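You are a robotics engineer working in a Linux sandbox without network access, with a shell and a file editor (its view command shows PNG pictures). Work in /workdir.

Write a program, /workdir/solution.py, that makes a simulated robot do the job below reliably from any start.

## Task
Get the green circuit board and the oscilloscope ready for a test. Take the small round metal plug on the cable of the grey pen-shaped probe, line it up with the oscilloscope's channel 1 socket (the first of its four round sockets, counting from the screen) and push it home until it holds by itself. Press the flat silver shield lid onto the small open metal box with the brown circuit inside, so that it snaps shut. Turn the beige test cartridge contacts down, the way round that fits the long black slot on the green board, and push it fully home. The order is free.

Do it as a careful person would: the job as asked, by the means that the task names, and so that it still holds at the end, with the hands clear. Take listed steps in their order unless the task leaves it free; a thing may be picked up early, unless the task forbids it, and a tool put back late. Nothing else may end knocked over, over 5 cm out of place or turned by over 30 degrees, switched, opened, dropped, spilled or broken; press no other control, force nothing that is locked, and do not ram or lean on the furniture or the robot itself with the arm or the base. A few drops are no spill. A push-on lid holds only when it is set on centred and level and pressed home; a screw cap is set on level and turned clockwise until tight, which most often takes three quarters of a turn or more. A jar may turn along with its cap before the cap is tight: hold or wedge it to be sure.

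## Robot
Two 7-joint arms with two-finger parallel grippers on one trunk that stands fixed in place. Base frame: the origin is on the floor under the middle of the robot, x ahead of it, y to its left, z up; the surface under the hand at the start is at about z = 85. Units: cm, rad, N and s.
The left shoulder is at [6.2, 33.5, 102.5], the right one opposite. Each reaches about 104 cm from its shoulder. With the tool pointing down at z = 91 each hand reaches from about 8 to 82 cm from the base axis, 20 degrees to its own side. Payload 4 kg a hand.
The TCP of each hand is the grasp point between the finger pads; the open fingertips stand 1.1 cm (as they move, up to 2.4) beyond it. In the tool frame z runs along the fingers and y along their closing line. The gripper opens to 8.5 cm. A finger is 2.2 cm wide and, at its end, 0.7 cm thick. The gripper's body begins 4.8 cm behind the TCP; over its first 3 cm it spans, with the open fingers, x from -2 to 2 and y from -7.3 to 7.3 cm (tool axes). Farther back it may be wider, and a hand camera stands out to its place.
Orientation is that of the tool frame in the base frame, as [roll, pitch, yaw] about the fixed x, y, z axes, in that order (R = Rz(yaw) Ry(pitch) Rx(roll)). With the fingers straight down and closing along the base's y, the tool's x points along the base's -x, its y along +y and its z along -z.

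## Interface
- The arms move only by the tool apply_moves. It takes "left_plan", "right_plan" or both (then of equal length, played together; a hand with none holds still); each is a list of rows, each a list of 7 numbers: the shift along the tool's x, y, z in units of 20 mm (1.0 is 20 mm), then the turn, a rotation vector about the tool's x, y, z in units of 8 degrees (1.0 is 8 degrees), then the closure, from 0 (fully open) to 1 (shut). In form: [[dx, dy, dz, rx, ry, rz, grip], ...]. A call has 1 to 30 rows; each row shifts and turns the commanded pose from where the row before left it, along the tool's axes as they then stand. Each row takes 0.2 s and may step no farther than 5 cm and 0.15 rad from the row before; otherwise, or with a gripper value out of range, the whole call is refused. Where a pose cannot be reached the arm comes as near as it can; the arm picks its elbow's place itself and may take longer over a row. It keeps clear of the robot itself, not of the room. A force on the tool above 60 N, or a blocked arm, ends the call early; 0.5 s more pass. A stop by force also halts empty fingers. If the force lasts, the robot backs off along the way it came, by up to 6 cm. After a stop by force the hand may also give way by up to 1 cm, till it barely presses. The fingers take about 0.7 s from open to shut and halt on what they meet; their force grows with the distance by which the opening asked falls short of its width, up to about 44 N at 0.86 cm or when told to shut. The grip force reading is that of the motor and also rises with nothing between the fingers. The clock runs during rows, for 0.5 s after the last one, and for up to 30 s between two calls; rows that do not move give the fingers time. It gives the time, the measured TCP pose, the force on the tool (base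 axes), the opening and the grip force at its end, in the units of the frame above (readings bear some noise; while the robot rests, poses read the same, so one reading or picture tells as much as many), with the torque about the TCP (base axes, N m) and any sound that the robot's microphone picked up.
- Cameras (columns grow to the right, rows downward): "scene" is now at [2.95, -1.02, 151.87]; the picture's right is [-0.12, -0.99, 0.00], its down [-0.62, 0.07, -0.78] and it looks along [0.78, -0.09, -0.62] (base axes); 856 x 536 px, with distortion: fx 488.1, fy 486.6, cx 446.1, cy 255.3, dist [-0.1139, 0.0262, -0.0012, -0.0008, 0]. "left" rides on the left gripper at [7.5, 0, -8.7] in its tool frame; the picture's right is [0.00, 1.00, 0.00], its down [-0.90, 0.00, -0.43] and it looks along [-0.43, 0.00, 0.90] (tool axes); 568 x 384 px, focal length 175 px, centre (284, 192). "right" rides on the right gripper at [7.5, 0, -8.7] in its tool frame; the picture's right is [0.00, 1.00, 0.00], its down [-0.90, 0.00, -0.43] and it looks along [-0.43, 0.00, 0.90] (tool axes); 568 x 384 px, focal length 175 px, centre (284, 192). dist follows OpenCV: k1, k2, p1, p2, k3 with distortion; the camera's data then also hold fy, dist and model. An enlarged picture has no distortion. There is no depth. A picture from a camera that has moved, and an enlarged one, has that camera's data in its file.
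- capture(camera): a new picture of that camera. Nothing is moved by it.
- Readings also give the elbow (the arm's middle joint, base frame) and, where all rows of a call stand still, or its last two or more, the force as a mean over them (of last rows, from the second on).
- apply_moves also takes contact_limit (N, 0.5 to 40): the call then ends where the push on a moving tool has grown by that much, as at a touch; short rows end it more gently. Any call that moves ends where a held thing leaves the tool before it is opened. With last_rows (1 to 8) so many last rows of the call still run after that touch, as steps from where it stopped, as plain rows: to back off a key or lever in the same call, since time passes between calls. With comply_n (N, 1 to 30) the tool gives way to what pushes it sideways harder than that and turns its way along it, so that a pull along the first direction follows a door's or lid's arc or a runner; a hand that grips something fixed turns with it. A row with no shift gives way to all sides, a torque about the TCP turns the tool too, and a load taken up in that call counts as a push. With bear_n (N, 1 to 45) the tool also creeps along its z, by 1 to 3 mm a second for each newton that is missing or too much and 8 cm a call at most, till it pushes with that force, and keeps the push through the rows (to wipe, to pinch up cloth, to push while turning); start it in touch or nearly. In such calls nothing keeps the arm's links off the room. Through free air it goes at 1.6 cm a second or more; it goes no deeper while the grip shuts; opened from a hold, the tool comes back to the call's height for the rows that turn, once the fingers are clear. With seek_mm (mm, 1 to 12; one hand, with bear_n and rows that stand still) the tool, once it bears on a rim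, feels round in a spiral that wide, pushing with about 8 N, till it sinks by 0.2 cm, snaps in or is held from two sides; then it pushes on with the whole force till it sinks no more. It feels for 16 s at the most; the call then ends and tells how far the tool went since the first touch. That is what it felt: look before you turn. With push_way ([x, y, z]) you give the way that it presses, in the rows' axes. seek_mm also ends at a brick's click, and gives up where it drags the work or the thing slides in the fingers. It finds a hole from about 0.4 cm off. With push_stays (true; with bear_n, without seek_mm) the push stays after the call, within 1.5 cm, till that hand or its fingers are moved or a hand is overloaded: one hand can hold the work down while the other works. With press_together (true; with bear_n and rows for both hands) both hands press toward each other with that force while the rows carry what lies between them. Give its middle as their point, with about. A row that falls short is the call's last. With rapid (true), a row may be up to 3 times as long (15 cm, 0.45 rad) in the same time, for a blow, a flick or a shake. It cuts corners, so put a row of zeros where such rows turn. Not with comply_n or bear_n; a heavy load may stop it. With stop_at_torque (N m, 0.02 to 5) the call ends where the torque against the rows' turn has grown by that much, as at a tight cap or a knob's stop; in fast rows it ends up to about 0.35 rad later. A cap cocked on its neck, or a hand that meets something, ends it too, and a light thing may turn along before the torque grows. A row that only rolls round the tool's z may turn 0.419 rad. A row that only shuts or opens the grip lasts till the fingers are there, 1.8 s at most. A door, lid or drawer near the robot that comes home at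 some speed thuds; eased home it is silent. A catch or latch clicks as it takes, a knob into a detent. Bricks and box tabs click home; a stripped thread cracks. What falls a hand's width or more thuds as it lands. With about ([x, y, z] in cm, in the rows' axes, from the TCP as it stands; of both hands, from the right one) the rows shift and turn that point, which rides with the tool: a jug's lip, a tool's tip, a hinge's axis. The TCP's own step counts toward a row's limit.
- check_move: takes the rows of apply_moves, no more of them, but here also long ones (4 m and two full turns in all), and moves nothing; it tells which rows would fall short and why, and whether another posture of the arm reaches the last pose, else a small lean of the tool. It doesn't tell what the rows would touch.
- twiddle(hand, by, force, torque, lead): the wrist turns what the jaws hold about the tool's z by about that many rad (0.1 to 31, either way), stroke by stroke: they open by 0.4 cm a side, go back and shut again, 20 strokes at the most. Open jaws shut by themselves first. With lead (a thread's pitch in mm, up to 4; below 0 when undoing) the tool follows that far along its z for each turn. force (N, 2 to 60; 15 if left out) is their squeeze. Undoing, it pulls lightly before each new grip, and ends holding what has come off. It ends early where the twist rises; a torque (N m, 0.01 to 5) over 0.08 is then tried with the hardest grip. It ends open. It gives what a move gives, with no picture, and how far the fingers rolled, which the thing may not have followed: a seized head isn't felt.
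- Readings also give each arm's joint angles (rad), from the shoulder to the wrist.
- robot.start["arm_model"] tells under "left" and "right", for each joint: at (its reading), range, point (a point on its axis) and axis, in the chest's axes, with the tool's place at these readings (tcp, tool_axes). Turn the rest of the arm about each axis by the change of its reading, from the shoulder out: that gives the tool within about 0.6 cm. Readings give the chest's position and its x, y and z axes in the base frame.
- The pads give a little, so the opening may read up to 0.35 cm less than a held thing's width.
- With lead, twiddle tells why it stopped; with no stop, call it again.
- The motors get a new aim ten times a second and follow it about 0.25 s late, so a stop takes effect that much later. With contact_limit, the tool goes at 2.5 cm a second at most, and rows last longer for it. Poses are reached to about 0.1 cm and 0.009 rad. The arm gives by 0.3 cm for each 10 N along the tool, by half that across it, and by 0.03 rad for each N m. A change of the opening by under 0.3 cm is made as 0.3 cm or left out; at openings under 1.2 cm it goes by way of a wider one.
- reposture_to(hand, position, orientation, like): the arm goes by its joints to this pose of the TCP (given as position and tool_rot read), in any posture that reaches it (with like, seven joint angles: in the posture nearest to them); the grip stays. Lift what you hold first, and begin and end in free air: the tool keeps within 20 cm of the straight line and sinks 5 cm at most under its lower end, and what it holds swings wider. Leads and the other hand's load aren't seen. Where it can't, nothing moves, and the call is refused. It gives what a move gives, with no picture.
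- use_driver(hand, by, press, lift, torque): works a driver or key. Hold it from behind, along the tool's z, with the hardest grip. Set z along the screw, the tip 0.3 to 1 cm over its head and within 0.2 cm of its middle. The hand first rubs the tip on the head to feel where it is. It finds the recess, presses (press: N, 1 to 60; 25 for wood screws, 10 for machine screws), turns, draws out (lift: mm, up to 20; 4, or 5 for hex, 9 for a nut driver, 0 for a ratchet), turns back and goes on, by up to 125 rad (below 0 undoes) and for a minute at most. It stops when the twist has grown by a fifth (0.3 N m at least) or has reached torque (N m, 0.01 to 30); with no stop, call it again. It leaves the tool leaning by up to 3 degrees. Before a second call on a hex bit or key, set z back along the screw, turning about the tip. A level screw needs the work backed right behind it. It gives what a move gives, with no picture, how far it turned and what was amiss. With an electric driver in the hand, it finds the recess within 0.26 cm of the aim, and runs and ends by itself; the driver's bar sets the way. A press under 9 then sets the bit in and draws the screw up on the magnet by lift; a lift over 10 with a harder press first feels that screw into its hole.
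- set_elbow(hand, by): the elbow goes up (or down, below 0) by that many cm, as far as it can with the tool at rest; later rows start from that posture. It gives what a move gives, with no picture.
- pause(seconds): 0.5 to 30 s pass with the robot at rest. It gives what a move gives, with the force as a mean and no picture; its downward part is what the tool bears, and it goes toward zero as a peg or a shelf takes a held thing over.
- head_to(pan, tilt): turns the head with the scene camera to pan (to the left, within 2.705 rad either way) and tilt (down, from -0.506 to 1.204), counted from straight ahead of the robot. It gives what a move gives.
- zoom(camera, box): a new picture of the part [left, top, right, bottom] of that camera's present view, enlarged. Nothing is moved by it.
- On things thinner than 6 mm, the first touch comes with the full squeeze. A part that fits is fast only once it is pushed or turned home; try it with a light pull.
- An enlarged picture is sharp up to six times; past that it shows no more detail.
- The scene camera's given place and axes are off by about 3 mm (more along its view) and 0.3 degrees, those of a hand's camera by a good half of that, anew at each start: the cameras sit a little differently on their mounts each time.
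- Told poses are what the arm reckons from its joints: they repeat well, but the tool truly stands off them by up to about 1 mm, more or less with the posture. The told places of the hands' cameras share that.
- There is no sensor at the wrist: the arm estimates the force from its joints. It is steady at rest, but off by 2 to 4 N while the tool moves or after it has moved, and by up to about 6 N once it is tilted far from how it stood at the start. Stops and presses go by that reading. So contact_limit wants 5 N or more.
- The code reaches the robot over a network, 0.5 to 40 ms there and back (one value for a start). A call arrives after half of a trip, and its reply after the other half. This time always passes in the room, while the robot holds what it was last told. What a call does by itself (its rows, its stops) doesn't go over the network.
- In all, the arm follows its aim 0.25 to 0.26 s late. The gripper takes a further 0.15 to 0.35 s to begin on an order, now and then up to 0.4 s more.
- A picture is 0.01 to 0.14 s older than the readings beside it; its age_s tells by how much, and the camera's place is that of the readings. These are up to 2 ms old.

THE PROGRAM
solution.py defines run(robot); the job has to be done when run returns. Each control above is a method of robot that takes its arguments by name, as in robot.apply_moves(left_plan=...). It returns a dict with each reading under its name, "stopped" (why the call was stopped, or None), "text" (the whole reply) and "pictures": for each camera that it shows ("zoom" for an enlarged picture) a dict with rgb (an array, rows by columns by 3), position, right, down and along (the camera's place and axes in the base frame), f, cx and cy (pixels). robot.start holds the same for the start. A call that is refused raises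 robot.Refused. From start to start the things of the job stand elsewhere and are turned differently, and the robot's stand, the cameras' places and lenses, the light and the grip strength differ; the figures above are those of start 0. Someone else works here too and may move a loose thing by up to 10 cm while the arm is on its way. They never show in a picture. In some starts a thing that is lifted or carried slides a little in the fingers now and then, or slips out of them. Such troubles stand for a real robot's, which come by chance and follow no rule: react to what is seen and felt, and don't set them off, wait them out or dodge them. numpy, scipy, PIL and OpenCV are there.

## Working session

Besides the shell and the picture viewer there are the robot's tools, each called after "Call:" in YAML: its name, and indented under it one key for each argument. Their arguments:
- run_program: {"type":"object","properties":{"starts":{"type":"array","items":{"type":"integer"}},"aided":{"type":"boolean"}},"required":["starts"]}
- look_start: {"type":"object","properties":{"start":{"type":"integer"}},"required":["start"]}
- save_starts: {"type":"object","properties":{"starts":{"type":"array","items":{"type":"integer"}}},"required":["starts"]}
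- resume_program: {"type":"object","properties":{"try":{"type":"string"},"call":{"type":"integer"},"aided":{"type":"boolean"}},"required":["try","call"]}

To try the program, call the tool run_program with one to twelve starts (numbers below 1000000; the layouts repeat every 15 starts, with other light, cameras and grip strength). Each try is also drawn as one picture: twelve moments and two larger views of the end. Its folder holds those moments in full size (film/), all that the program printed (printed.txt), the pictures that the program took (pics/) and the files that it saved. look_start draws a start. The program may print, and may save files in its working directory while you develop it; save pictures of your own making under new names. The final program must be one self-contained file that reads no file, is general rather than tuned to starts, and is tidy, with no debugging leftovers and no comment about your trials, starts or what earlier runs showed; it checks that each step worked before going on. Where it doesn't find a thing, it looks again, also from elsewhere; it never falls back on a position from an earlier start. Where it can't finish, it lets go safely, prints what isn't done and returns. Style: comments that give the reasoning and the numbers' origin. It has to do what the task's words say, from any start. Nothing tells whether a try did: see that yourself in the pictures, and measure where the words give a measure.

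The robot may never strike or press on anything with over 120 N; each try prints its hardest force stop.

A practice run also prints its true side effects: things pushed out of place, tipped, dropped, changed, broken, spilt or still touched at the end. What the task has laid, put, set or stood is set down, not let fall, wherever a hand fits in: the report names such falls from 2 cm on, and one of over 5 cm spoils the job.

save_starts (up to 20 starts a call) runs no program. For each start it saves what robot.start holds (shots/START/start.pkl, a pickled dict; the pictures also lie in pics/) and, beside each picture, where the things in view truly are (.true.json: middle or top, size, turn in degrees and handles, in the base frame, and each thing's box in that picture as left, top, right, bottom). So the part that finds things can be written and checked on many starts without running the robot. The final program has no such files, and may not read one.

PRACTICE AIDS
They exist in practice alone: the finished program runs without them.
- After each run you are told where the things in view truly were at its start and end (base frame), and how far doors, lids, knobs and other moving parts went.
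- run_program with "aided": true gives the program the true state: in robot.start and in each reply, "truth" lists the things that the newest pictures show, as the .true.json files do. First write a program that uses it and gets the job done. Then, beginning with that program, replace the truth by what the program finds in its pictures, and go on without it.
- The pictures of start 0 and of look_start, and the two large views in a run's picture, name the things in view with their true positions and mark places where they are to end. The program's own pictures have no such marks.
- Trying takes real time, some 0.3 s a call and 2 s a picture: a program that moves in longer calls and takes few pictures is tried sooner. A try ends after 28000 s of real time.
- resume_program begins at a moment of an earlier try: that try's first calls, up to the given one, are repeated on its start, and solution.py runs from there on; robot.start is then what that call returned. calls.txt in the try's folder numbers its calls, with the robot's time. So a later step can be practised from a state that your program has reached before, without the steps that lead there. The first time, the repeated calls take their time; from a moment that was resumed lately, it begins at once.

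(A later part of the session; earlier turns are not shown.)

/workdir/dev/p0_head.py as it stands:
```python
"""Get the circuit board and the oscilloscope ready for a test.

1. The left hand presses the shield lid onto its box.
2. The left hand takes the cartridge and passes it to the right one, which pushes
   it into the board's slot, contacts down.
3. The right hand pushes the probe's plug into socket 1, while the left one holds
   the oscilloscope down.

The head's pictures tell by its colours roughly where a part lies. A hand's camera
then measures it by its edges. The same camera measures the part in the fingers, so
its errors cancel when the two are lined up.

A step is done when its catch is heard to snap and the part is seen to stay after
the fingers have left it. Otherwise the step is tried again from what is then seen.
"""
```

View /workdir/view/m.png

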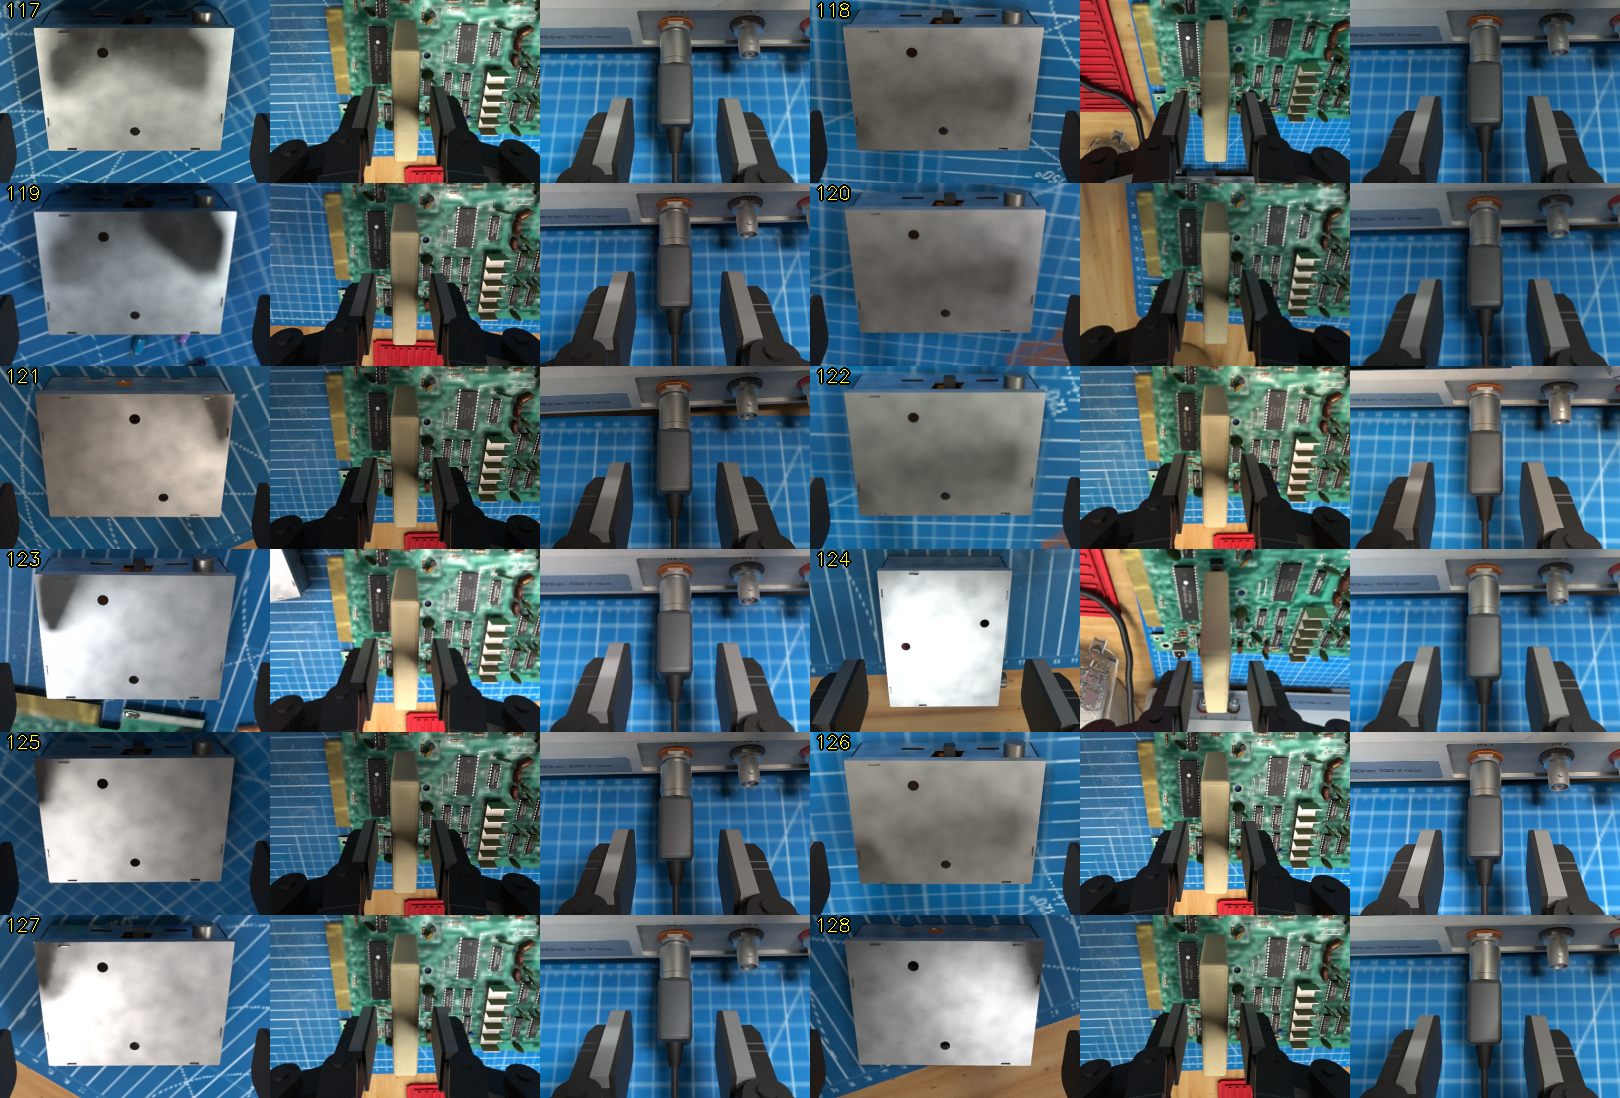

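Call:
run_program:
  starts: [129,130,131,132,133,134,135,136,137,138,139,140]

```text
start 129: the program ran to its end; ended at 221 s after 156 calls; force stops 0; side effects: none; picture: runs/038_start129/film.png
truly, at the start (base frame, cm): probe plug middle [71.3, -54.0, 85.7], turned -90.0 degrees; oscilloscope middle [96.7, 7.8, 94.3], turned -90.0 degrees; modulator box middle [65.1, 37.3, 86.4], turned -142.0 degrees; circuit board middle [66.7, 5.6, 86.3], turned -90.0 degrees; scrap tin middle [48.5, -14.0, 87.0], turned -90.0 degrees; reset button middle [56.5, -1.7, 86.7], slid to -0.0 (shut 0.0, open 0.2); board power switch middle [56.6, 13.3, 87.3], slid to 0.0 (shut 0.0, open 0.5)
truly, at the end (base frame, cm): probe plug middle [88.8, 5.8, 88.3], turned -90.0 degrees; oscilloscope middle [96.8, 7.8, 94.3], turned -90.0 degrees; modulator box middle [65.1, 37.3, 86.4], turned -142.0 degrees; circuit board middle [66.7, 5.6, 86.3], turned -90.0 degrees; frequency button middle [91.1, 22.0, 98.4], slid to -0.0 (shut 0.0, open 0.2); peak volts button middle [91.1, 22.0, 96.4], slid to -0.0 (shut 0.0, open 0.2); trace up button middle [91.1, 22.0, 94.4], slid to -0.0 (shut 0.0, open 0.2); test cartridge middle [60.2, 4.8, 89.9], turned -90.0 degrees; auto button middle [91.3, -2.3, 99.2], slid to -0.0 (shut 0.0, open 0.2); trace down button middle [91.1, 22.0, 92.4], slid to -0.0 (shut 0.0, open 0.2); volts knob middle [90.7, 1.1, 94.0], turned to 0.0 degrees (shut 0.0, open 270.0); run stop button middle [91.4, -5.7, 99.2], slid to -0.0 (shut 0.0, open 0.2); timebase knob middle [90.8, -2.7, 94.0], turned to 0.0 degrees (shut 0.0, open 270.0); oscilloscope power button middle [91.2, 20.6, 88.0], slid to -0.0 (shut 0.0, open 0.2);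 wire middle [72.0, 19.5, 85.4]; wire middle [71.4, 19.7, 85.4]
truly, parts that move: reset button slides from 0 (shut) to 2 (open) mm: -0 at the start, -0 to -0 on the way, -0 at the end; board power switch slides from 0 (shut) to 5 (open) mm: 0 at the start, 0 to 0 on the way, 0 at the end; channel switch slides from 0 (shut) to 4 (open) mm: 0 at the start, 0 to 0 on the way, 0 at the end; frequency button slides from 0 (shut) to 2 (open) mm: -0 at the start, -0 to -0 on the way, -0 at the end; output button slides from 0 (shut) to 2 (open) mm: -0 at the start, -0 to -0 on the way, -0 at the end; oscilloscope power button slides from 0 (shut) to 2 (open) mm: -0 at the start, -0 to -0 on the way, -0 at the end; voltage dial turns from 0 (shut) to 270 (open) degrees: 0 at the start, 0 to 0 on the way, 0 at the end; extractor switch turns from 0 (shut) to 24 (open) degrees: -0 at the start, -0 to -0 on the way, -0 at the end
All three steps are done.

start 130: the program ran to its end; ended at 232 s after 166 calls; force stops 0; side effects: none; picture: runs/038_start130/film.png
truly, at the start (base frame, cm): probe plug middle [71.3, -49.0, 85.7], turned -90.0 degrees; oscilloscope middle [96.7, 12.8, 94.3], turned -90.0 degrees; modulator box middle [63.7, 36.0, 86.4], turned 104.0 degrees; circuit board middle [66.7, 10.6, 86.3], turned -90.0 degrees; scrap tin middle [48.5, -9.0, 87.0], turned -90.0 degrees
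truly, at the end (base frame, cm): probe plug middle [88.8, 10.9, 88.4], turned -92.0 degrees; oscilloscope middle [96.8, 12.8, 94.3], turned -89.0 degrees; modulator box middle [62.6, 41.3, 86.4], turned 107.0 degrees; circuit board middle [66.7, 10.6, 86.3], turned -90.0 degrees; frequency button middle [91.1, 27.0, 98.4], slid to -0.0 (shut 0.0, open 0.2); peak volts button middle [91.1, 27.0, 96.4], slid to -0.0 (shut 0.0, open 0.2); test cartridge middle [60.2, 9.9, 89.9], turned -90.0 degrees; trace up button middle [91.1, 27.0, 94.4], slid to -0.0 (shut 0.0, open 0.2); auto button middle [91.4, 2.7, 99.2], slid to -0.0 (shut 0.0, open 0.2); volts knob middle [90.8, 6.1, 94.0], turned to 0.0 degrees (shut 0.0, open 270.0); trace down button middle [91.1, 27.0, 92.4], slid to -0.0 (shut 0.0, open 0.2); run stop button middle [91.4, -0.7, 99.2], slid to -0.0 (shut 0.0, open 0.2); timebase knob middle [90.8, 2.3, 94.0], turned to 0.0 degrees (shut 0.0, open 270.0); board power switch middle [56.7, 18.4, 87.3], slid to 0.0 (shut 0.0, open 0.5); oscilloscope power button middle [91.2, 25.6, 88.0], slid to -0.0 (shut 0.0, open 0.2); wire middle [72.0, 24.5, 85.4]
truly, parts that move: channel switch slides from 0 (shut) to 4 (open) mm: 0 at the start, 0 to 0 on the way, 0 at the end; board power switch slides from 0 (shut) to 5 (open) mm: 0 at the start, 0 to 0 on the way, 0 at the end; output button slides from 0 (shut) to 2 (open) mm: -0 at the start, -0 to -0 on the way, -0 at the end; voltage dial turns from 0 (shut) to 270 (open) degrees: 0 at the start, 0 to 0 on the way, 0 at the end; extractor switch turns from 0 (shut) to 24 (open) degrees: -0 at the start, -0 to -0 on the way, -0 at the end; timebase knob turns from 0 (shut) to 270 (open) degrees: 0 at the start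, 0 to 0 on the way, 0 at the end; reset button slides from 0 (shut) to 2 (open) mm: -0 at the start, -0 to -0 on the way, -0 at the end; volts knob turns from 0 (shut) to 270 (open) degrees: 0 at the start, 0 to 0 on the way, 0 at the end
All three steps are done.

start 131: the program ran to its end; ended at 564 s after 423 calls; force stops 0; side effects: none; picture: runs/038_start131/film.png
truly, at the start (base frame, cm): probe plug middle [71.3, -49.0, 85.7], turned -90.0 degrees; oscilloscope middle [96.6, 12.8, 94.3], turned -90.0 degrees; modulator box middle [52.2, 29.8, 86.4], turned 14.0 degrees; circuit board middle [69.8, 8.7, 86.3], turned -89.0 degrees; scrap tin middle [48.5, -9.0, 87.0], turned -90.0 degrees; board power switch middle [59.6, 16.2, 87.3], slid to 0.0 (shut 0.0, open 0.5)
truly, at the end (base frame, cm): probe plug middle [71.3, -49.0, 85.7], turned -90.0 degrees; oscilloscope middle [96.6, 12.8, 94.3], turned -90.0 degrees; modulator box middle [52.1, 29.8, 86.4], turned 14.0 degrees; circuit board middle [69.8, 8.7, 86.3], turned -89.0 degrees; flux brush middle [59.8, -56.0, 86.0], turned 0.0 degrees; probe cable middle [58.9, -42.8, 85.2]; pliers middle [58.1, -62.3, 85.8], turned 0.0 degrees; cotton swab middle [67.4, -61.6, 85.2], turned -71.0 degrees; cross screwdriver middle [59.0, -67.5, 86.5], turned 0.0 degrees; cotton swab middle [68.8, -62.0, 85.2], turned -78.0 degrees; oscilloscope probe middle [67.6, -36.0, 85.5], turned 0.0 degrees; cotton swab middle [70.2, -62.6, 85.2], turned -87.0 degrees; solder wick spool middle [75.0, -45.5, 85.4], turned -90.0 degrees; insulating tape middle [76.0, -56.0, 85.9], turned -90.0 degrees; sponge middle [75.5, -66.0, 86.6]; new carbon filter middle [34.0, -58.8, 85.6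], turned 0.0 degrees
truly, parts that move: board power switch slides from 0 (shut) to 5 (open) mm: 0 at the start, 0 to 0 on the way, 0 at the end; channel switch slides from 0 (shut) to 4 (open) mm: 0 at the start, 0 to 0 on the way, 0 at the end; volts knob turns from 0 (shut) to 270 (open) degrees: 0 at the start, 0 to 0 on the way, 0 at the end; reset button slides from 0 (shut) to 2 (open) mm: -0 at the start, -0 to -0 on the way, -0 at the end; auto button slides from 0 (shut) to 2 (open) mm: -0 at the start, -0 to -0 on the way, -0 at the end; run stop button slides from 0 (shut) to 2 (open) mm: -0 at the start, -0 to -0 on the way, -0 at the end; timebase knob turns from 0 (shut) to 270 (open) degrees: 0 at the start, 0 to 0 on the way, 0 at the end; output button slides from 0 (shut) to 2 (open) mm: -0 at the start, -0 to -0 on the way, -0 at the end
Trouble: stopped in row 10 (left hand): the held thing left the tool; the commanded pose is now the measured one.
Trouble: stopped in row 12 (left hand): the held thing left the tool; the commanded pose is now the measured one.
Trouble: stopped in row 5 (left hand): the held thing left the tool; the commanded pose is now the measured one.
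Trouble: the left hand missed the lid.
Trouble: the right hand cannot reach [ 37. -45. 104.].
Trouble: the right hand cannot reach [ 37. -46. 104.].
Trouble: the right hand cannot reach [ 37. -46. 104.].
Trouble: the right hand cannot reach [ 37. -46. 104.].
Trouble: the right hand cannot reach [ 74. -62.  90.].
Trouble: the right hand cannot reach [ 73. -62.  90.].
Trouble: the right hand cannot reach [ 73. -62.  90.].
Trouble: the right hand cannot reach [ 73. -62.  90.].
Trouble: the right hand cannot reach [ 74. -62.  90.].
Trouble: the right hand cannot reach [ 73. -62.  90.].
Trouble: the right hand cannot reach [ 73. -62.  90.].
Trouble: the right hand cannot reach [ 73. -62.  90.].
Not done: connecting the plug.

start 132: the program ran to its end; ended at 215 s after 156 calls; force stops 0; side effects: none; picture: runs/038_start132/film.png
truly, at the start (base frame, cm): probe plug middle [71.3, -54.0, 85.7], turned -90.0 degrees; oscilloscope middle [96.7, 7.8, 94.3], turned -90.0 degrees; modulator box middle [56.5, 33.9, 86.4], turned -31.0 degrees; circuit board middle [66.7, 5.6, 86.3], turned -90.0 degrees; scrap tin middle [48.5, -14.0, 87.0], turned -90.0 degrees; reset button middle [56.5, -1.7, 86.7], slid to -0.0 (shut 0.0, open 0.2); board power switch middle [56.6, 13.3, 87.3], slid to 0.0 (shut 0.0, open 0.5)
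truly, at the end (base frame, cm): probe plug middle [88.8, 5.9, 88.3], turned -91.0 degrees; oscilloscope middle [96.8, 7.8, 94.3], turned -89.0 degrees; modulator box middle [56.6, 34.0, 86.4], turned -31.0 degrees; circuit board middle [66.7, 5.6, 86.3], turned -90.0 degrees; frequency button middle [91.1, 22.0, 98.4], slid to -0.0 (shut 0.0, open 0.2); peak volts button middle [91.1, 22.0, 96.4], slid to -0.0 (shut 0.0, open 0.2); trace up button middle [91.1, 22.0, 94.4], slid to -0.0 (shut 0.0, open 0.2); test cartridge middle [60.2, 4.8, 89.9], turned -90.0 degrees; auto button middle [91.4, -2.3, 99.2], slid to -0.0 (shut 0.0, open 0.2); volts knob middle [90.8, 1.1, 94.0], turned to 0.0 degrees (shut 0.0, open 270.0); trace down button middle [91.1, 22.0, 92.4], slid to -0.0 (shut 0.0, open 0.2); run stop button middle [91.4, -5.7, 99.2], slid to -0.0 (shut 0.0, open 0.2); timebase knob middle [90.8, -2.7, 94.0], turned to 0.0 degrees (shut 0.0, open 270.0); oscilloscope power button middle [91.1, 20.6, 88.0], slid to -0.0 (shut 0.0, open 0.2); wire middle [72.0, 19.5, 85.4]; wire middle [71.4, 19.7, 85.4]
truly, parts that move: reset button slides from 0 (shut) to 2 (open) mm: -0 at the start, -0 to -0 on the way, -0 at the end; board power switch slides from 0 (shut) to 5 (open) mm: 0 at the start, 0 to 0 on the way, 0 at the end; channel switch slides from 0 (shut) to 4 (open) mm: 0 at the start, 0 to 0 on the way, 0 at the end; output button slides from 0 (shut) to 2 (open) mm: -0 at the start, -0 to -0 on the way, -0 at the end; oscilloscope power button slides from 0 (shut) to 2 (open) mm: -0 at the start, -0 to -0 on the way, -0 at the end; voltage dial turns from 0 (shut) to 270 (open) degrees: 0 at the start, 0 to 0 on the way, 0 at the end; extractor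 switch turns from 0 (shut) to 24 (open) degrees: -0 at the start, -0 to -0 on the way, -0 at the end; volts knob turns from 0 (shut) to 270 (open) degrees: 0 at the start, 0 to 0 on the way, 0 at the end
All three steps are done.

start 133: the program ran to its end; ended at 226 s after 158 calls; force stops 0; side effects: none; picture: runs/038_start133/film.png
truly, at the start (base frame, cm): probe plug middle [71.3, -54.0, 85.7], turned -90.0 degrees; oscilloscope middle [96.7, 7.8, 94.3], turned -90.0 degrees; modulator box middle [59.2, 32.5, 86.4], turned -175.0 degrees; circuit board middle [71.4, 6.0, 86.3], turned 2.0 degrees; scrap tin middle [48.5, -14.0, 87.0], turned -90.0 degrees; power connector middle [51.0, 14.4, 86.2], turned -166.0 degrees
truly, at the end (base frame, cm): probe plug middle [88.8, 5.8, 88.3], turned -90.0 degrees; oscilloscope middle [96.8, 7.8, 94.3], turned -89.0 degrees; modulator box middle [59.3, 32.5, 86.4], turned -175.0 degrees; circuit board middle [71.5, 6.0, 86.3], turned 2.0 degrees; frequency button middle [91.1, 22.0, 98.4], slid to -0.0 (shut 0.0, open 0.2); test cartridge middle [72.4, -0.5, 90.0], turned 2.0 degrees; peak volts button middle [91.1, 22.0, 96.4], slid to -0.0 (shut 0.0, open 0.2); trace up button middle [91.1, 22.0, 94.4], slid to -0.0 (shut 0.0, open 0.2); auto button middle [91.3, -2.3, 99.2], slid to -0.0 (shut 0.0, open 0.2); volts knob middle [90.7, 1.1, 94.0], turned to -0.0 degrees (shut 0.0, open 270.0); trace down button middle [91.1, 22.0, 92.4], slid to -0.0 (shut 0.0, open 0.2); run stop button middle [91.3, -5.7, 99.2], slid to -0.0 (shut 0.0, open 0.2); board power switch middle [64.1, -4.3, 87.3], slid to -0.0 (shut 0.0, open 0.5); timebase knob middle [90.7, -2.7, 94.0], turned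 to -0.0 degrees (shut 0.0, open 270.0); oscilloscope power button middle [91.1, 20.6, 88.0], slid to -0.0 (shut 0.0, open 0.2); trigger level knob middle [90.8, -6.2, 94.0], turned to 135.0 degrees (shut 0.0, open 270.0)
truly, parts that move: board power switch slides from 0 (shut) to 5 (open) mm: 0 at the start, 0 to 0 on the way, -0 at the end; channel switch slides from 0 (shut) to 4 (open) mm: 0 at the start, 0 to 0 on the way, 0 at the end; output button slides from 0 (shut) to 2 (open) mm: -0 at the start, -0 to -0 on the way, -0 at the end; extractor switch turns from 0 (shut) to 24 (open) degrees: -0 at the start, -0 to -0 on the way, -0 at the end; voltage dial turns from 0 (shut) to 270 (open) degrees: 0 at the start, 0 to 0 on the way, 0 at the end; volts knob turns from 0 (shut) to 270 (open) degrees: 0 at the start, 0 to 0 on the way, -0 at the end; timebase knob turns from 0 (shut) to 270 (open) degrees: 0 at the start, 0 to 0 on the way, -0 at the end; auto button slides from 0 (shut) to 2 (open) mm: -0 at the start, -0 to -0 on the way, -0 at the end
All three steps are done.

start 134: the program ran to its end; ended at 225 s after 159 calls; force stops 0; side effects: none; picture: runs/038_start134/film.png
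truly, at the start (base frame, cm): probe plug middle [71.3, -54.0, 85.7], turned -90.0 degrees; oscilloscope middle [96.7, 7.8, 94.3], turned -90.0 degrees; modulator box middle [60.0, 27.6, 86.4], turned -25.0 degrees; circuit board middle [69.1, 4.2, 86.3], turned -86.0 degrees; scrap tin middle [48.5, -14.0, 87.0], turned -90.0 degrees
truly, at the end (base frame, cm): probe plug middle [89.0, 5.8, 88.4], turned -91.0 degrees; oscilloscope middle [97.1, 7.9, 94.3], turned -88.0 degrees; modulator box middle [60.0, 27.6, 86.4], turned -25.0 degrees; circuit board middle [69.1, 4.2, 86.3], turned -86.0 degrees; frequency button middle [91.0, 21.9, 98.4], slid to -0.0 (shut 0.0, open 0.2); peak volts button middle [91.0, 21.9, 96.4], slid to -0.0 (shut 0.0, open 0.2); trace up button middle [91.0, 21.9, 94.4], slid to -0.0 (shut 0.0, open 0.2); test cartridge middle [62.7, 3.0, 89.9], turned -86.0 degrees; auto button middle [91.9, -2.3, 99.2], slid to -0.0 (shut 0.0, open 0.2); trace down button middle [91.0, 21.9, 92.4], slid to -0.0 (shut 0.0, open 0.2); volts knob middle [91.2, 1.0, 94.0], turned to 0.0 degrees (shut 0.0, open 270.0); run stop button middle [92.0, -5.7, 99.2], slid to -0.0 (shut 0.0, open 0.2); timebase knob middle [91.3, -2.8, 94.0], turned to 0.0 degrees (shut 0.0, open 270.0); oscilloscope power button middle [91.1, 20.6, 88.0], slid to -0.0 (shut 0.0, open 0.2); wire middle [73.5, 18.5, 85.4]; wire middle [72.8, 18.6, 85.4]
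truly, parts that move: board power switch slides from 0 (shut) to 5 (open) mm: 0 at the start, 0 to 0 on the way, 0 at the end; channel switch slides from 0 (shut) to 4 (open) mm: 0 at the start, 0 to 0 on the way, 0 at the end; output button slides from 0 (shut) to 2 (open) mm: -0 at the start, -0 to -0 on the way, -0 at the end; voltage dial turns from 0 (shut) to 270 (open) degrees: 0 at the start, 0 to 0 on the way, 0 at the end; extractor switch turns from 0 (shut) to 24 (open) degrees: -0 at the start, -0 to -0 on the way, -0 at the end; timebase knob turns from 0 (shut) to 270 (open) degrees: 0 at the start, 0 to 0 on the way, 0 at the end; reset button slides from 0 (shut) to 2 (open) mm: -0 at the start, -0 to -0 on the way, -0 at the end; volts knob turns from 0 (shut) to 270 (open) degrees: 0 at the start, 0 to 0 on the way, 0 at the end
All three steps are done.

start 135: the program ran to its end; ended at 220 s after 159 calls; force stops 0; side effects: none; picture: runs/038_start135/film.png
truly, at the start (base frame, cm): probe plug middle [71.3, -54.0, 85.7], turned -90.0 degrees; oscilloscope middle [96.7, 7.8, 94.3], turned -90.0 degrees; modulator box middle [64.5, 37.0, 86.4], turned -173.0 degrees; circuit board middle [57.8, 4.2, 86.3], turned -84.0 degrees; scrap tin middle [48.5, -14.0, 87.0], turned -90.0 degrees
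truly, at the end (base frame, cm): probe plug middle [88.7, 5.9, 88.3], turned -90.0 degrees; oscilloscope middle [96.9, 7.9, 94.3], turned -89.0 degrees; modulator box middle [58.5, 37.0, 86.4], turned -174.0 degrees; circuit board middle [57.8, 4.2, 86.3], turned -84.0 degrees; frequency button middle [91.1, 22.0, 98.4], slid to -0.0 (shut 0.0, open 0.2); peak volts button middle [91.1, 22.0, 96.4], slid to -0.0 (shut 0.0, open 0.2); trace up button middle [91.1, 22.0, 94.4], slid to -0.0 (shut 0.0, open 0.2); auto button middle [91.4, -2.3, 99.2], slid to -0.0 (shut 0.0, open 0.2); volts knob middle [90.8, 1.1, 94.0], turned to 0.0 degrees (shut 0.0, open 270.0); run stop button middle [91.5, -5.7, 99.2], slid to -0.0 (shut 0.0, open 0.2); timebase knob middle [90.9, -2.7, 94.0], turned to 0.0 degrees (shut 0.0, open 270.0); oscilloscope power button middle [91.1, 20.6, 88.0], slid to -0.0 (shut 0.0, open 0.2); test cartridge middle [51.4, 2.7, 89.9], turned -84.0 degrees; spent carbon filter middle [95.3, 34.2, 102.4], turned -90.0 degrees; trigger level knob middle [90.9, -6.2, 94.0], turned to 135.0 degrees (shut 0.0, open 270.0); wire middle [61.7, 18.6, 85.4]
truly, parts that move: channel switch slides from 0 (shut) to 4 (open) mm: -0 at the start, -0 to -0 on the way, 0 at the end; output button slides from 0 (shut) to 2 (open) mm: -0 at the start, -0 to -0 on the way, -0 at the end; voltage dial turns from 0 (shut) to 270 (open) degrees: 0 at the start, 0 to 0 on the way, 0 at the end; extractor switch turns from 0 (shut) to 24 (open) degrees: -0 at the start, -0 to -0 on the way, -0 at the end; power supply switch turns from 0 (shut) to 24 (open) degrees: -0 at the start, -0 to -0 on the way, -0 at the end; reset button slides from 0 (shut) to 2 (open) mm: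 -0 at the start, -0 to -0 on the way, -0 at the end; board power switch slides from 0 (shut) to 5 (open) mm: 0 at the start, 0 to 0 on the way, 0 at the end; temperature dial turns from 0 (shut) to 270 (open) degrees: 0 at the start, 0 to 0 on the way, 0 at the end
All three steps are done.

start 136: the program ran to its end; ended at 257 s after 176 calls; force stops 0; side effects: none; picture: runs/038_start136/film.png
truly, at the start (base frame, cm): probe plug middle [71.3, -54.0, 85.7], turned -90.0 degrees; oscilloscope middle [96.7, 7.8, 94.3], turned -90.0 degrees; modulator box middle [52.3, 31.7, 86.4], turned 60.0 degrees; circuit board middle [66.7, 5.6, 86.3], turned -90.0 degrees; scrap tin middle [48.5, -14.0, 87.0], turned -90.0 degrees
truly, at the end (base frame, cm): probe plug middle [88.8, 5.8, 88.3], turned -90.0 degrees; oscilloscope middle [96.9, 7.9, 94.3], turned -89.0 degrees; modulator box middle [52.3, 31.7, 86.4], turned 60.0 degrees; circuit board middle [66.8, 5.6, 86.3], turned -90.0 degrees; frequency button middle [91.1, 22.0, 98.4], slid to -0.0 (shut 0.0, open 0.2); peak volts button middle [91.1, 22.0, 96.4], slid to -0.0 (shut 0.0, open 0.2); trace up button middle [91.1, 22.0, 94.4], slid to -0.0 (shut 0.0, open 0.2); test cartridge middle [60.2, 4.8, 89.9], turned -90.0 degrees; auto button middle [91.5, -2.3, 99.2], slid to -0.0 (shut 0.0, open 0.2); volts knob middle [90.9, 1.1, 94.0], turned to 0.0 degrees (shut 0.0, open 270.0); trace down button middle [91.1, 22.0, 92.4], slid to -0.0 (shut 0.0, open 0.2); run stop button middle [91.6, -5.7, 99.2], slid to -0.0 (shut 0.0, open 0.2); timebase knob middle [90.9, -2.7, 94.0], turned to 0.0 degrees (shut 0.0, open 270.0); oscilloscope power button middle [91.1,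 20.6, 88.0], slid to -0.0 (shut 0.0, open 0.2); wire middle [72.0, 19.5, 85.4]; wire middle [71.4, 19.7, 85.4]
truly, parts that move: channel switch slides from 0 (shut) to 4 (open) mm: 0 at the start, 0 to 0 on the way, 0 at the end; output button slides from 0 (shut) to 2 (open) mm: -0 at the start, -0 to -0 on the way, -0 at the end; voltage dial turns from 0 (shut) to 270 (open) degrees: 0 at the start, 0 to 0 on the way, 0 at the end; extractor switch turns from 0 (shut) to 24 (open) degrees: -0 at the start, -0 to -0 on the way, -0 at the end; timebase knob turns from 0 (shut) to 270 (open) degrees: 0 at the start, 0 to 0 on the way, 0 at the end; reset button slides from 0 (shut) to 2 (open) mm: -0 at the start, -0 to -0 on the way, -0 at the end; board power switch slides from 0 (shut) to 5 (open) mm: 0 at the start, 0 to 0 on the way, 0 at the end; temperature dial turns from 0 (shut) to 270 (open) degrees: 0 at the start, 0 to 0 on the way, 0 at the end
Trouble: stopped in row 10 (left hand): the held thing left the tool; the commanded pose is now the measured one.
All three steps are done.

start 137: the program ran to its end; ended at 218 s after 157 calls; force stops 0; side effects: none; picture: runs/038_start137/film.png
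truly, at the start (base frame, cm): probe plug middle [71.3, -59.0, 85.7], turned -90.0 degrees; oscilloscope middle [96.7, 2.8, 94.3], turned -90.0 degrees; modulator box middle [63.5, 29.4, 86.4], turned -178.0 degrees; circuit board middle [66.7, 0.6, 86.3], turned -90.0 degrees; scrap tin middle [48.5, -19.0, 87.0], turned -90.0 degrees
truly, at the end (base frame, cm): probe plug middle [88.7, 0.9, 88.3], turned -90.0 degrees; oscilloscope middle [96.8, 2.9, 94.3], turned -89.0 degrees; modulator box middle [63.5, 29.4, 86.4], turned -178.0 degrees; circuit board middle [66.7, 0.6, 86.3], turned -90.0 degrees; frequency button middle [91.1, 17.0, 98.4], slid to -0.0 (shut 0.0, open 0.2); peak volts button middle [91.1, 17.0, 96.4], slid to -0.0 (shut 0.0, open 0.2); trace up button middle [91.1, 17.0, 94.4], slid to -0.0 (shut 0.0, open 0.2); auto button middle [91.4, -7.3, 99.2], slid to -0.0 (shut 0.0, open 0.2); test cartridge middle [60.2, -0.2, 89.9], turned -90.0 degrees; volts knob middle [90.8, -3.9, 94.0], turned to 0.0 degrees (shut 0.0, open 270.0); trace down button middle [91.1, 17.0, 92.4], slid to -0.0 (shut 0.0, open 0.2); run stop button middle [91.4, -10.7, 99.2], slid to -0.0 (shut 0.0, open 0.2); timebase knob middle [90.8, -7.7, 94.0], turned to 0.0 degrees (shut 0.0, open 270.0); oscilloscope power button middle [91.2, 15.6, 88.0], slid to -0.0 (shut 0.0, open 0.2); wire middle [72.0, 14.5, 85.4]; wire middle [71.4, 14.7, 85.4]
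truly, parts that move: channel switch slides from 0 (shut) to 4 (open) mm: 0 at the start, 0 to 0 on the way, 0 at the end; board power switch slides from 0 (shut) to 5 (open) mm: 0 at the start, 0 to 0 on the way, 0 at the end; output button slides from 0 (shut) to 2 (open) mm: -0 at the start, -0 to -0 on the way, -0 at the end; voltage dial turns from 0 (shut) to 270 (open) degrees: 0 at the start, 0 to 0 on the way, 0 at the end; extractor switch turns from 0 (shut) to 24 (open) degrees: -0 at the start, -0 to -0 on the way, -0 at the end; volts knob turns from 0 (shut) to 270 (open) degrees: 0 at the start, 0 to 0 on the way, 0 at the end; timebase knob turns from 0 (shut) to 270 (open) degrees: 0 at the start, 0 to 0 on the way, 0 at the end; reset button slides from 0 (shut) to 2 (open) mm: -0 at the start, -0 to -0 on the way, -0 at the end
All three steps are done.

start 138: the program ran to its end; ended at 230 s after 157 calls; force stops 0; side effects: none; picture: runs/038_start138/film.png
truly, at the start (base frame, cm): probe plug middle [71.3, -54.0, 85.7], turned -90.0 degrees; oscilloscope middle [96.6, 7.8, 94.3], turned -90.0 degrees; modulator box middle [48.9, 9.5, 86.4], turned 100.0 degrees; circuit board middle [66.7, 5.6, 86.3], turned -90.0 degrees; scrap tin middle [48.5, -14.0, 87.0], turned -90.0 degrees
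truly, at the end (base frame, cm): probe plug middle [88.7, 5.9, 88.3], turned -90.0 degrees; oscilloscope middle [96.8, 7.9, 94.3], turned -89.0 degrees; modulator box middle [49.0, 9.6, 86.4], turned 100.0 degrees; circuit board middle [66.7, 5.6, 86.3], turned -90.0 degrees; frequency button middle [91.1, 22.0, 98.4], slid to -0.0 (shut 0.0, open 0.2); peak volts button middle [91.1, 22.0, 96.4], slid to -0.0 (shut 0.0, open 0.2); trace up button middle [91.1, 22.0, 94.4], slid to -0.0 (shut 0.0, open 0.2); test cartridge middle [60.2, 4.8, 89.9], turned -90.0 degrees; auto button middle [91.3, -2.3, 99.2], slid to -0.0 (shut 0.0, open 0.2); volts knob middle [90.7, 1.1, 94.0], turned to 0.0 degrees (shut 0.0, open 270.0); trace down button middle [91.1, 22.0, 92.4], slid to -0.0 (shut 0.0, open 0.2); run stop button middle [91.3, -5.7, 99.2], slid to -0.0 (shut 0.0, open 0.2); timebase knob middle [90.7, -2.7, 94.0], turned to 0.0 degrees (shut 0.0, open 270.0); oscilloscope power button middle [91.1, 20.6, 88.0], slid to -0.0 (shut 0.0, open 0.2); wire middle [72.0, 19.5, 85.4]; wire middle [71.3, 19.7, 85.4]
truly, parts that move: channel switch slides from 0 (shut) to 4 (open) mm: 0 at the start, 0 to 0 on the way, 0 at the end; reset button slides from 0 (shut) to 2 (open) mm: -0 at the start, -0 to -0 on the way, -0 at the end; output button slides from 0 (shut) to 2 (open) mm: -0 at the start, -0 to -0 on the way, -0 at the end; board power switch slides from 0 (shut) to 5 (open) mm: 0 at the start, 0 to 0 on the way, 0 at the end; voltage dial turns from 0 (shut) to 270 (open) degrees: 0 at the start, 0 to 0 on the way, 0 at the end; extractor switch turns from 0 (shut) to 24 (open) degrees: -0 at the start, -0 to -0 on the way, -0 at the end; volts knob turns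 from 0 (shut) to 270 (open) degrees: 0 at the start, 0 to 0 on the way, 0 at the end; timebase knob turns from 0 (shut) to 270 (open) degrees: 0 at the start, 0 to 0 on the way, 0 at the end
All three steps are done.

start 139: the program ran to its end; ended at 297 s after 202 calls; force stops 0; side effects: none; picture: runs/038_start139/film.png
truly, at the start (base frame, cm): probe plug middle [71.3, -54.0, 85.7], turned -90.0 degrees; oscilloscope middle [96.7, 7.8, 94.3], turned -90.0 degrees; modulator box middle [47.4, 6.1, 86.4], turned 178.0 degrees; circuit board middle [75.7, 7.9, 86.3], turned 6.0 degrees; scrap tin middle [48.5, -14.0, 87.0], turned -90.0 degrees; power connector middle [54.7, 14.6, 86.2], turned -161.0 degrees
truly, at the end (base frame, cm): probe plug middle [89.7, 5.7, 88.4], turned -86.0 degrees; oscilloscope middle [97.6, 8.2, 94.3], turned -86.0 degrees; modulator box middle [47.4, 6.1, 86.4], turned 178.0 degrees; circuit board middle [75.7, 5.0, 86.3], turned 5.0 degrees; frequency button middle [91.0, 22.0, 98.4], slid to -0.0 (shut 0.0, open 0.2); peak volts button middle [91.0, 22.0, 96.4], slid to -0.0 (shut 0.0, open 0.2); test cartridge middle [77.1, -1.7, 89.9], turned 5.0 degrees; trace up button middle [91.0, 22.0, 94.4], slid to -0.0 (shut 0.0, open 0.2); auto button middle [92.8, -2.3, 99.2], slid to -0.0 (shut 0.0, open 0.2); trace down button middle [91.0, 22.0, 92.4], slid to -0.0 (shut 0.0, open 0.2); volts knob middle [92.0, 1.1, 94.0], turned to 0.0 degrees (shut 0.0, open 270.0); board power switch middle [69.0, -5.8, 87.3], slid to 0.0 (shut 0.0, open 0.5); run stop button middle [93.0, -5.6, 99.2], slid to -0.0 (shut 0.0, open 0.2); timebase knob middle [92.3, -2.7, 94.0], turned to 0.0 degrees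 (shut 0.0, open 270.0); oscilloscope power button middle [91.2, 20.6, 88.0], slid to -0.0 (shut 0.0, open 0.2); wire middle [61.6, 9.9, 85.5]
truly, parts that move: frequency button slides from 0 (shut) to 2 (open) mm: -0 at the start, -0 to -0 on the way, -0 at the end; board power switch slides from 0 (shut) to 5 (open) mm: 0 at the start, 0 to 0 on the way, 0 at the end; channel switch slides from 0 (shut) to 4 (open) mm: -0 at the start, -0 to -0 on the way, 0 at the end; peak volts button slides from 0 (shut) to 2 (open) mm: -0 at the start, -0 to -0 on the way, -0 at the end; trace up button slides from 0 (shut) to 2 (open) mm: -0 at the start, -0 to -0 on the way, -0 at the end; output button slides from 0 (shut) to 2 (open) mm: -0 at the start, -0 to -0 on the way, -0 at the end; oscilloscope power button slides from 0 (shut) to 2 (open) mm: -0 at the start, -0 to -0 on the way, -0 at the end; voltage dial turns from 0 (shut) to 270 (open) degrees: 0 at the start, 0 to 0 on the way, 0 at the end
Trouble: the plug did not snap home.
All three steps are done.

start 140: the program ran to its end; ended at 230 s after 154 calls; force stops 0; side effects: none; picture: runs/038_start140/film.png
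truly, at the start (base frame, cm): probe plug middle [71.3, -59.0, 85.7], turned -90.0 degrees; oscilloscope middle [96.7, 2.8, 94.3], turned -90.0 degrees; modulator box middle [64.0, 28.6, 86.4], turned 46.0 degrees; circuit board middle [66.7, 0.6, 86.3], turned -90.0 degrees; scrap tin middle [48.5, -19.0, 87.0], turned -90.0 degrees; board power switch middle [56.6, 8.3, 87.3], slid to 0.0 (shut 0.0, open 0.5)
truly, at the end (base frame, cm): probe plug middle [88.7, 0.9, 88.4], turned -91.0 degrees; oscilloscope middle [96.8, 2.8, 94.3], turned -90.0 degrees; modulator box middle [64.0, 28.6, 86.4], turned 46.0 degrees; circuit board middle [66.7, 0.6, 86.3], turned -90.0 degrees; frequency button middle [91.1, 17.0, 98.4], slid to -0.0 (shut 0.0, open 0.2); peak volts button middle [91.1, 17.0, 96.4], slid to -0.0 (shut 0.0, open 0.2); trace up button middle [91.1, 17.0, 94.4], slid to -0.0 (shut 0.0, open 0.2); auto button middle [91.2, -7.3, 99.2], slid to -0.0 (shut 0.0, open 0.2); test cartridge middle [60.2, -0.2, 89.9], turned -90.0 degrees; volts knob middle [90.6, -3.9, 94.0], turned to 0.0 degrees (shut 0.0, open 270.0); trace down button middle [91.1, 17.0, 92.4], slid to -0.0 (shut 0.0, open 0.2); run stop button middle [91.3, -10.7, 99.2], slid to -0.0 (shut 0.0, open 0.2); timebase knob middle [90.7, -7.7, 94.0], turned to 0.0 degrees (shut 0.0, open 270.0); oscilloscope power button middle [91.1, 15.6, 88.0], slid to -0.0 (shut 0.0, open 0.2); trigger level knob middle [90.7, -11.2, 94.0], turned to 135.0 degrees (shut 0.0, open 270.0); wire middle [72.0, 14.5, 85.4]
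truly, parts that move: board power switch slides from 0 (shut) to 5 (open) mm: 0 at the start, 0 to 0 on the way, 0 at the end; channel switch slides from 0 (shut) to 4 (open) mm: 0 at the start, 0 to 0 on the way, 0 at the end; output button slides from 0 (shut) to 2 (open) mm: -0 at the start, -0 to -0 on the way, -0 at the end; voltage dial turns from 0 (shut) to 270 (open) degrees: 0 at the start, 0 to 0 on the way, 0 at the end; extractor switch turns from 0 (shut) to 24 (open) degrees: -0 at the start, -0 to -0 on the way, -0 at the end; power supply switch turns from 0 (shut) to 24 (open) degrees: -0 at the start, -0 to -0 on the way, -0 at the end; reset button slides from 0 (shut) to 2 (open) mm: -0 at the start, -0 to -0 on the way, -0 at the end; volts knob turns from 0 (shut) to 270 (open) degrees: 0 at the start, 0 to 0 on the way, 0 at the end
All three steps are done.
```

View /workdir/runs/038_start131/film.png

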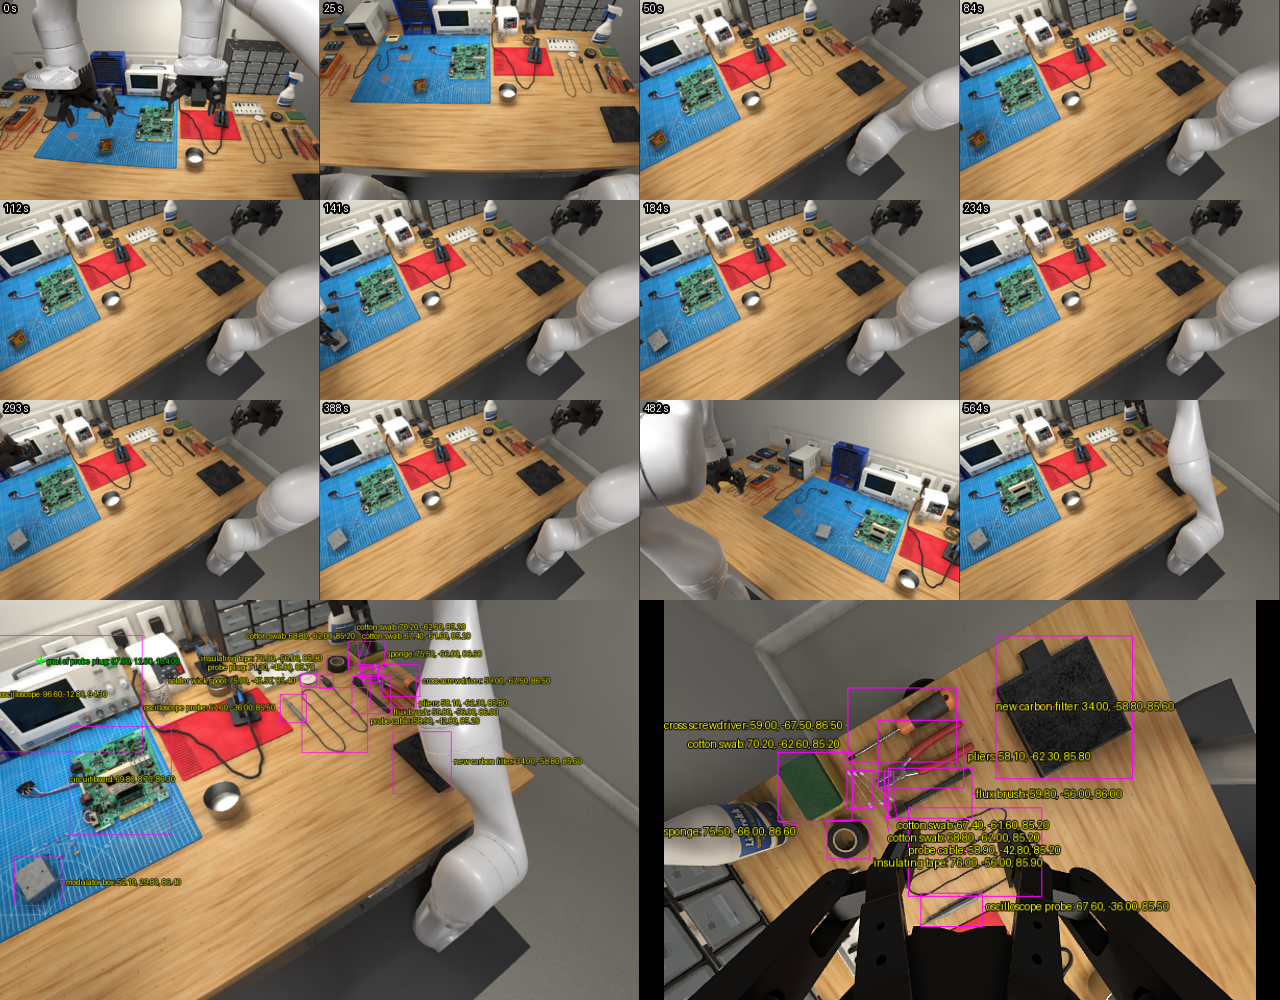

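```bash
cd /workdir && ls dev | head -100; ls runs/038_start131; ls runs/038_start131/pics | wc -l; sed -n 1,20p runs/038_start131/calls.txt | cut -c1-200; cat dev/mk.sh
```

```text
base.py
c1.py
cal.py
cal0.pkl
dbg.py
e1.py
e10.py
e11.py
e12.py
e13.py
e2.py
e3.py
e4.py
e5.py
e6.py
e7.py
e8.py
e9.py
ends.py
f1.py
f10.py
f11.py
f2.py
f3.py
f4.py
f5.py
f6.py
f7.py
f8.py
f9.py
final_v10.py
final_v9.py
g1.py
g2.py
g3.py
g4.py
g5.py
g6.py
h1.py
h10.py
h2.py
h3.py
h4.py
h5.py
h6.py
h7.py
h8.py
h9.py
inj.py
inj2.py
inj3.py
inj4.py
inj5.py
k1.py
lab.py
lab8.py
m0.py
m1.py
m2.py
m3.py
m4.py
m5.py
mk.sh
mont.py
n1.py
n2.py
n3.py
n4.py
n5.py
n6.py
n7.py
p0_head.py
p1_core.py
p1_core_v10.py
p1_core_v4.py
p1_core_v6.py
p1_core_v7.py
p1_core_v8.py
p1_core_v9.py
p2_vision.py
p2_vision_v10.py
p2_vision_v4.py
p2_vision_v6.py
p2_vision_v7.py
p2_vision_v8.py
p2_vision_v9.py
p3_job.py
p3_job_v1.py
p3_job_v10.py
p3_job_v2.py
p3_job_v3.py
p3_job_v4.py
p3_job_v5.py
p3_job_v6.py
p3_job_v7.py
p3_job_v8.py
p3_job_v9.py
sol_022.py
sub.py
sv.py
calls.txt
film
film.png
pics
printed.txt
solution.py
272
1 5.7 s apply_moves
2 5.8 s zoom
3 8.1 s apply_moves
4 13.8 s apply_moves
5 13.9 s zoom
6 15.3 s apply_moves
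7 15.3 s zoom
8 18.3 s apply_moves
9 19.7 s head_to
10 19.7 s zoom
11 21.2 s head_to
12 21.2 s zoom
13 22.7 s head_to
14 22.7 s zoom
15 24.0 s head_to
16 24.0 s zoom
17 25.5 s head_to
18 25.5 s zoom
19 27.0 s head_to
20 27.0 s zoom
#!/bin/sh
cd /workdir
if [ "$1" = final ]; then cat dev/p0_head.py dev/p1_core.py dev/p2_vision.py dev/p3_job.py > solution.py
else cat dev/p1_core.py dev/p2_vision.py dev/p3_job.py dev/dbg.py $@ > solution.py; fi
python3 -c "import ast;ast.parse(open('solution.py').read())" && wc -l solution.py
```

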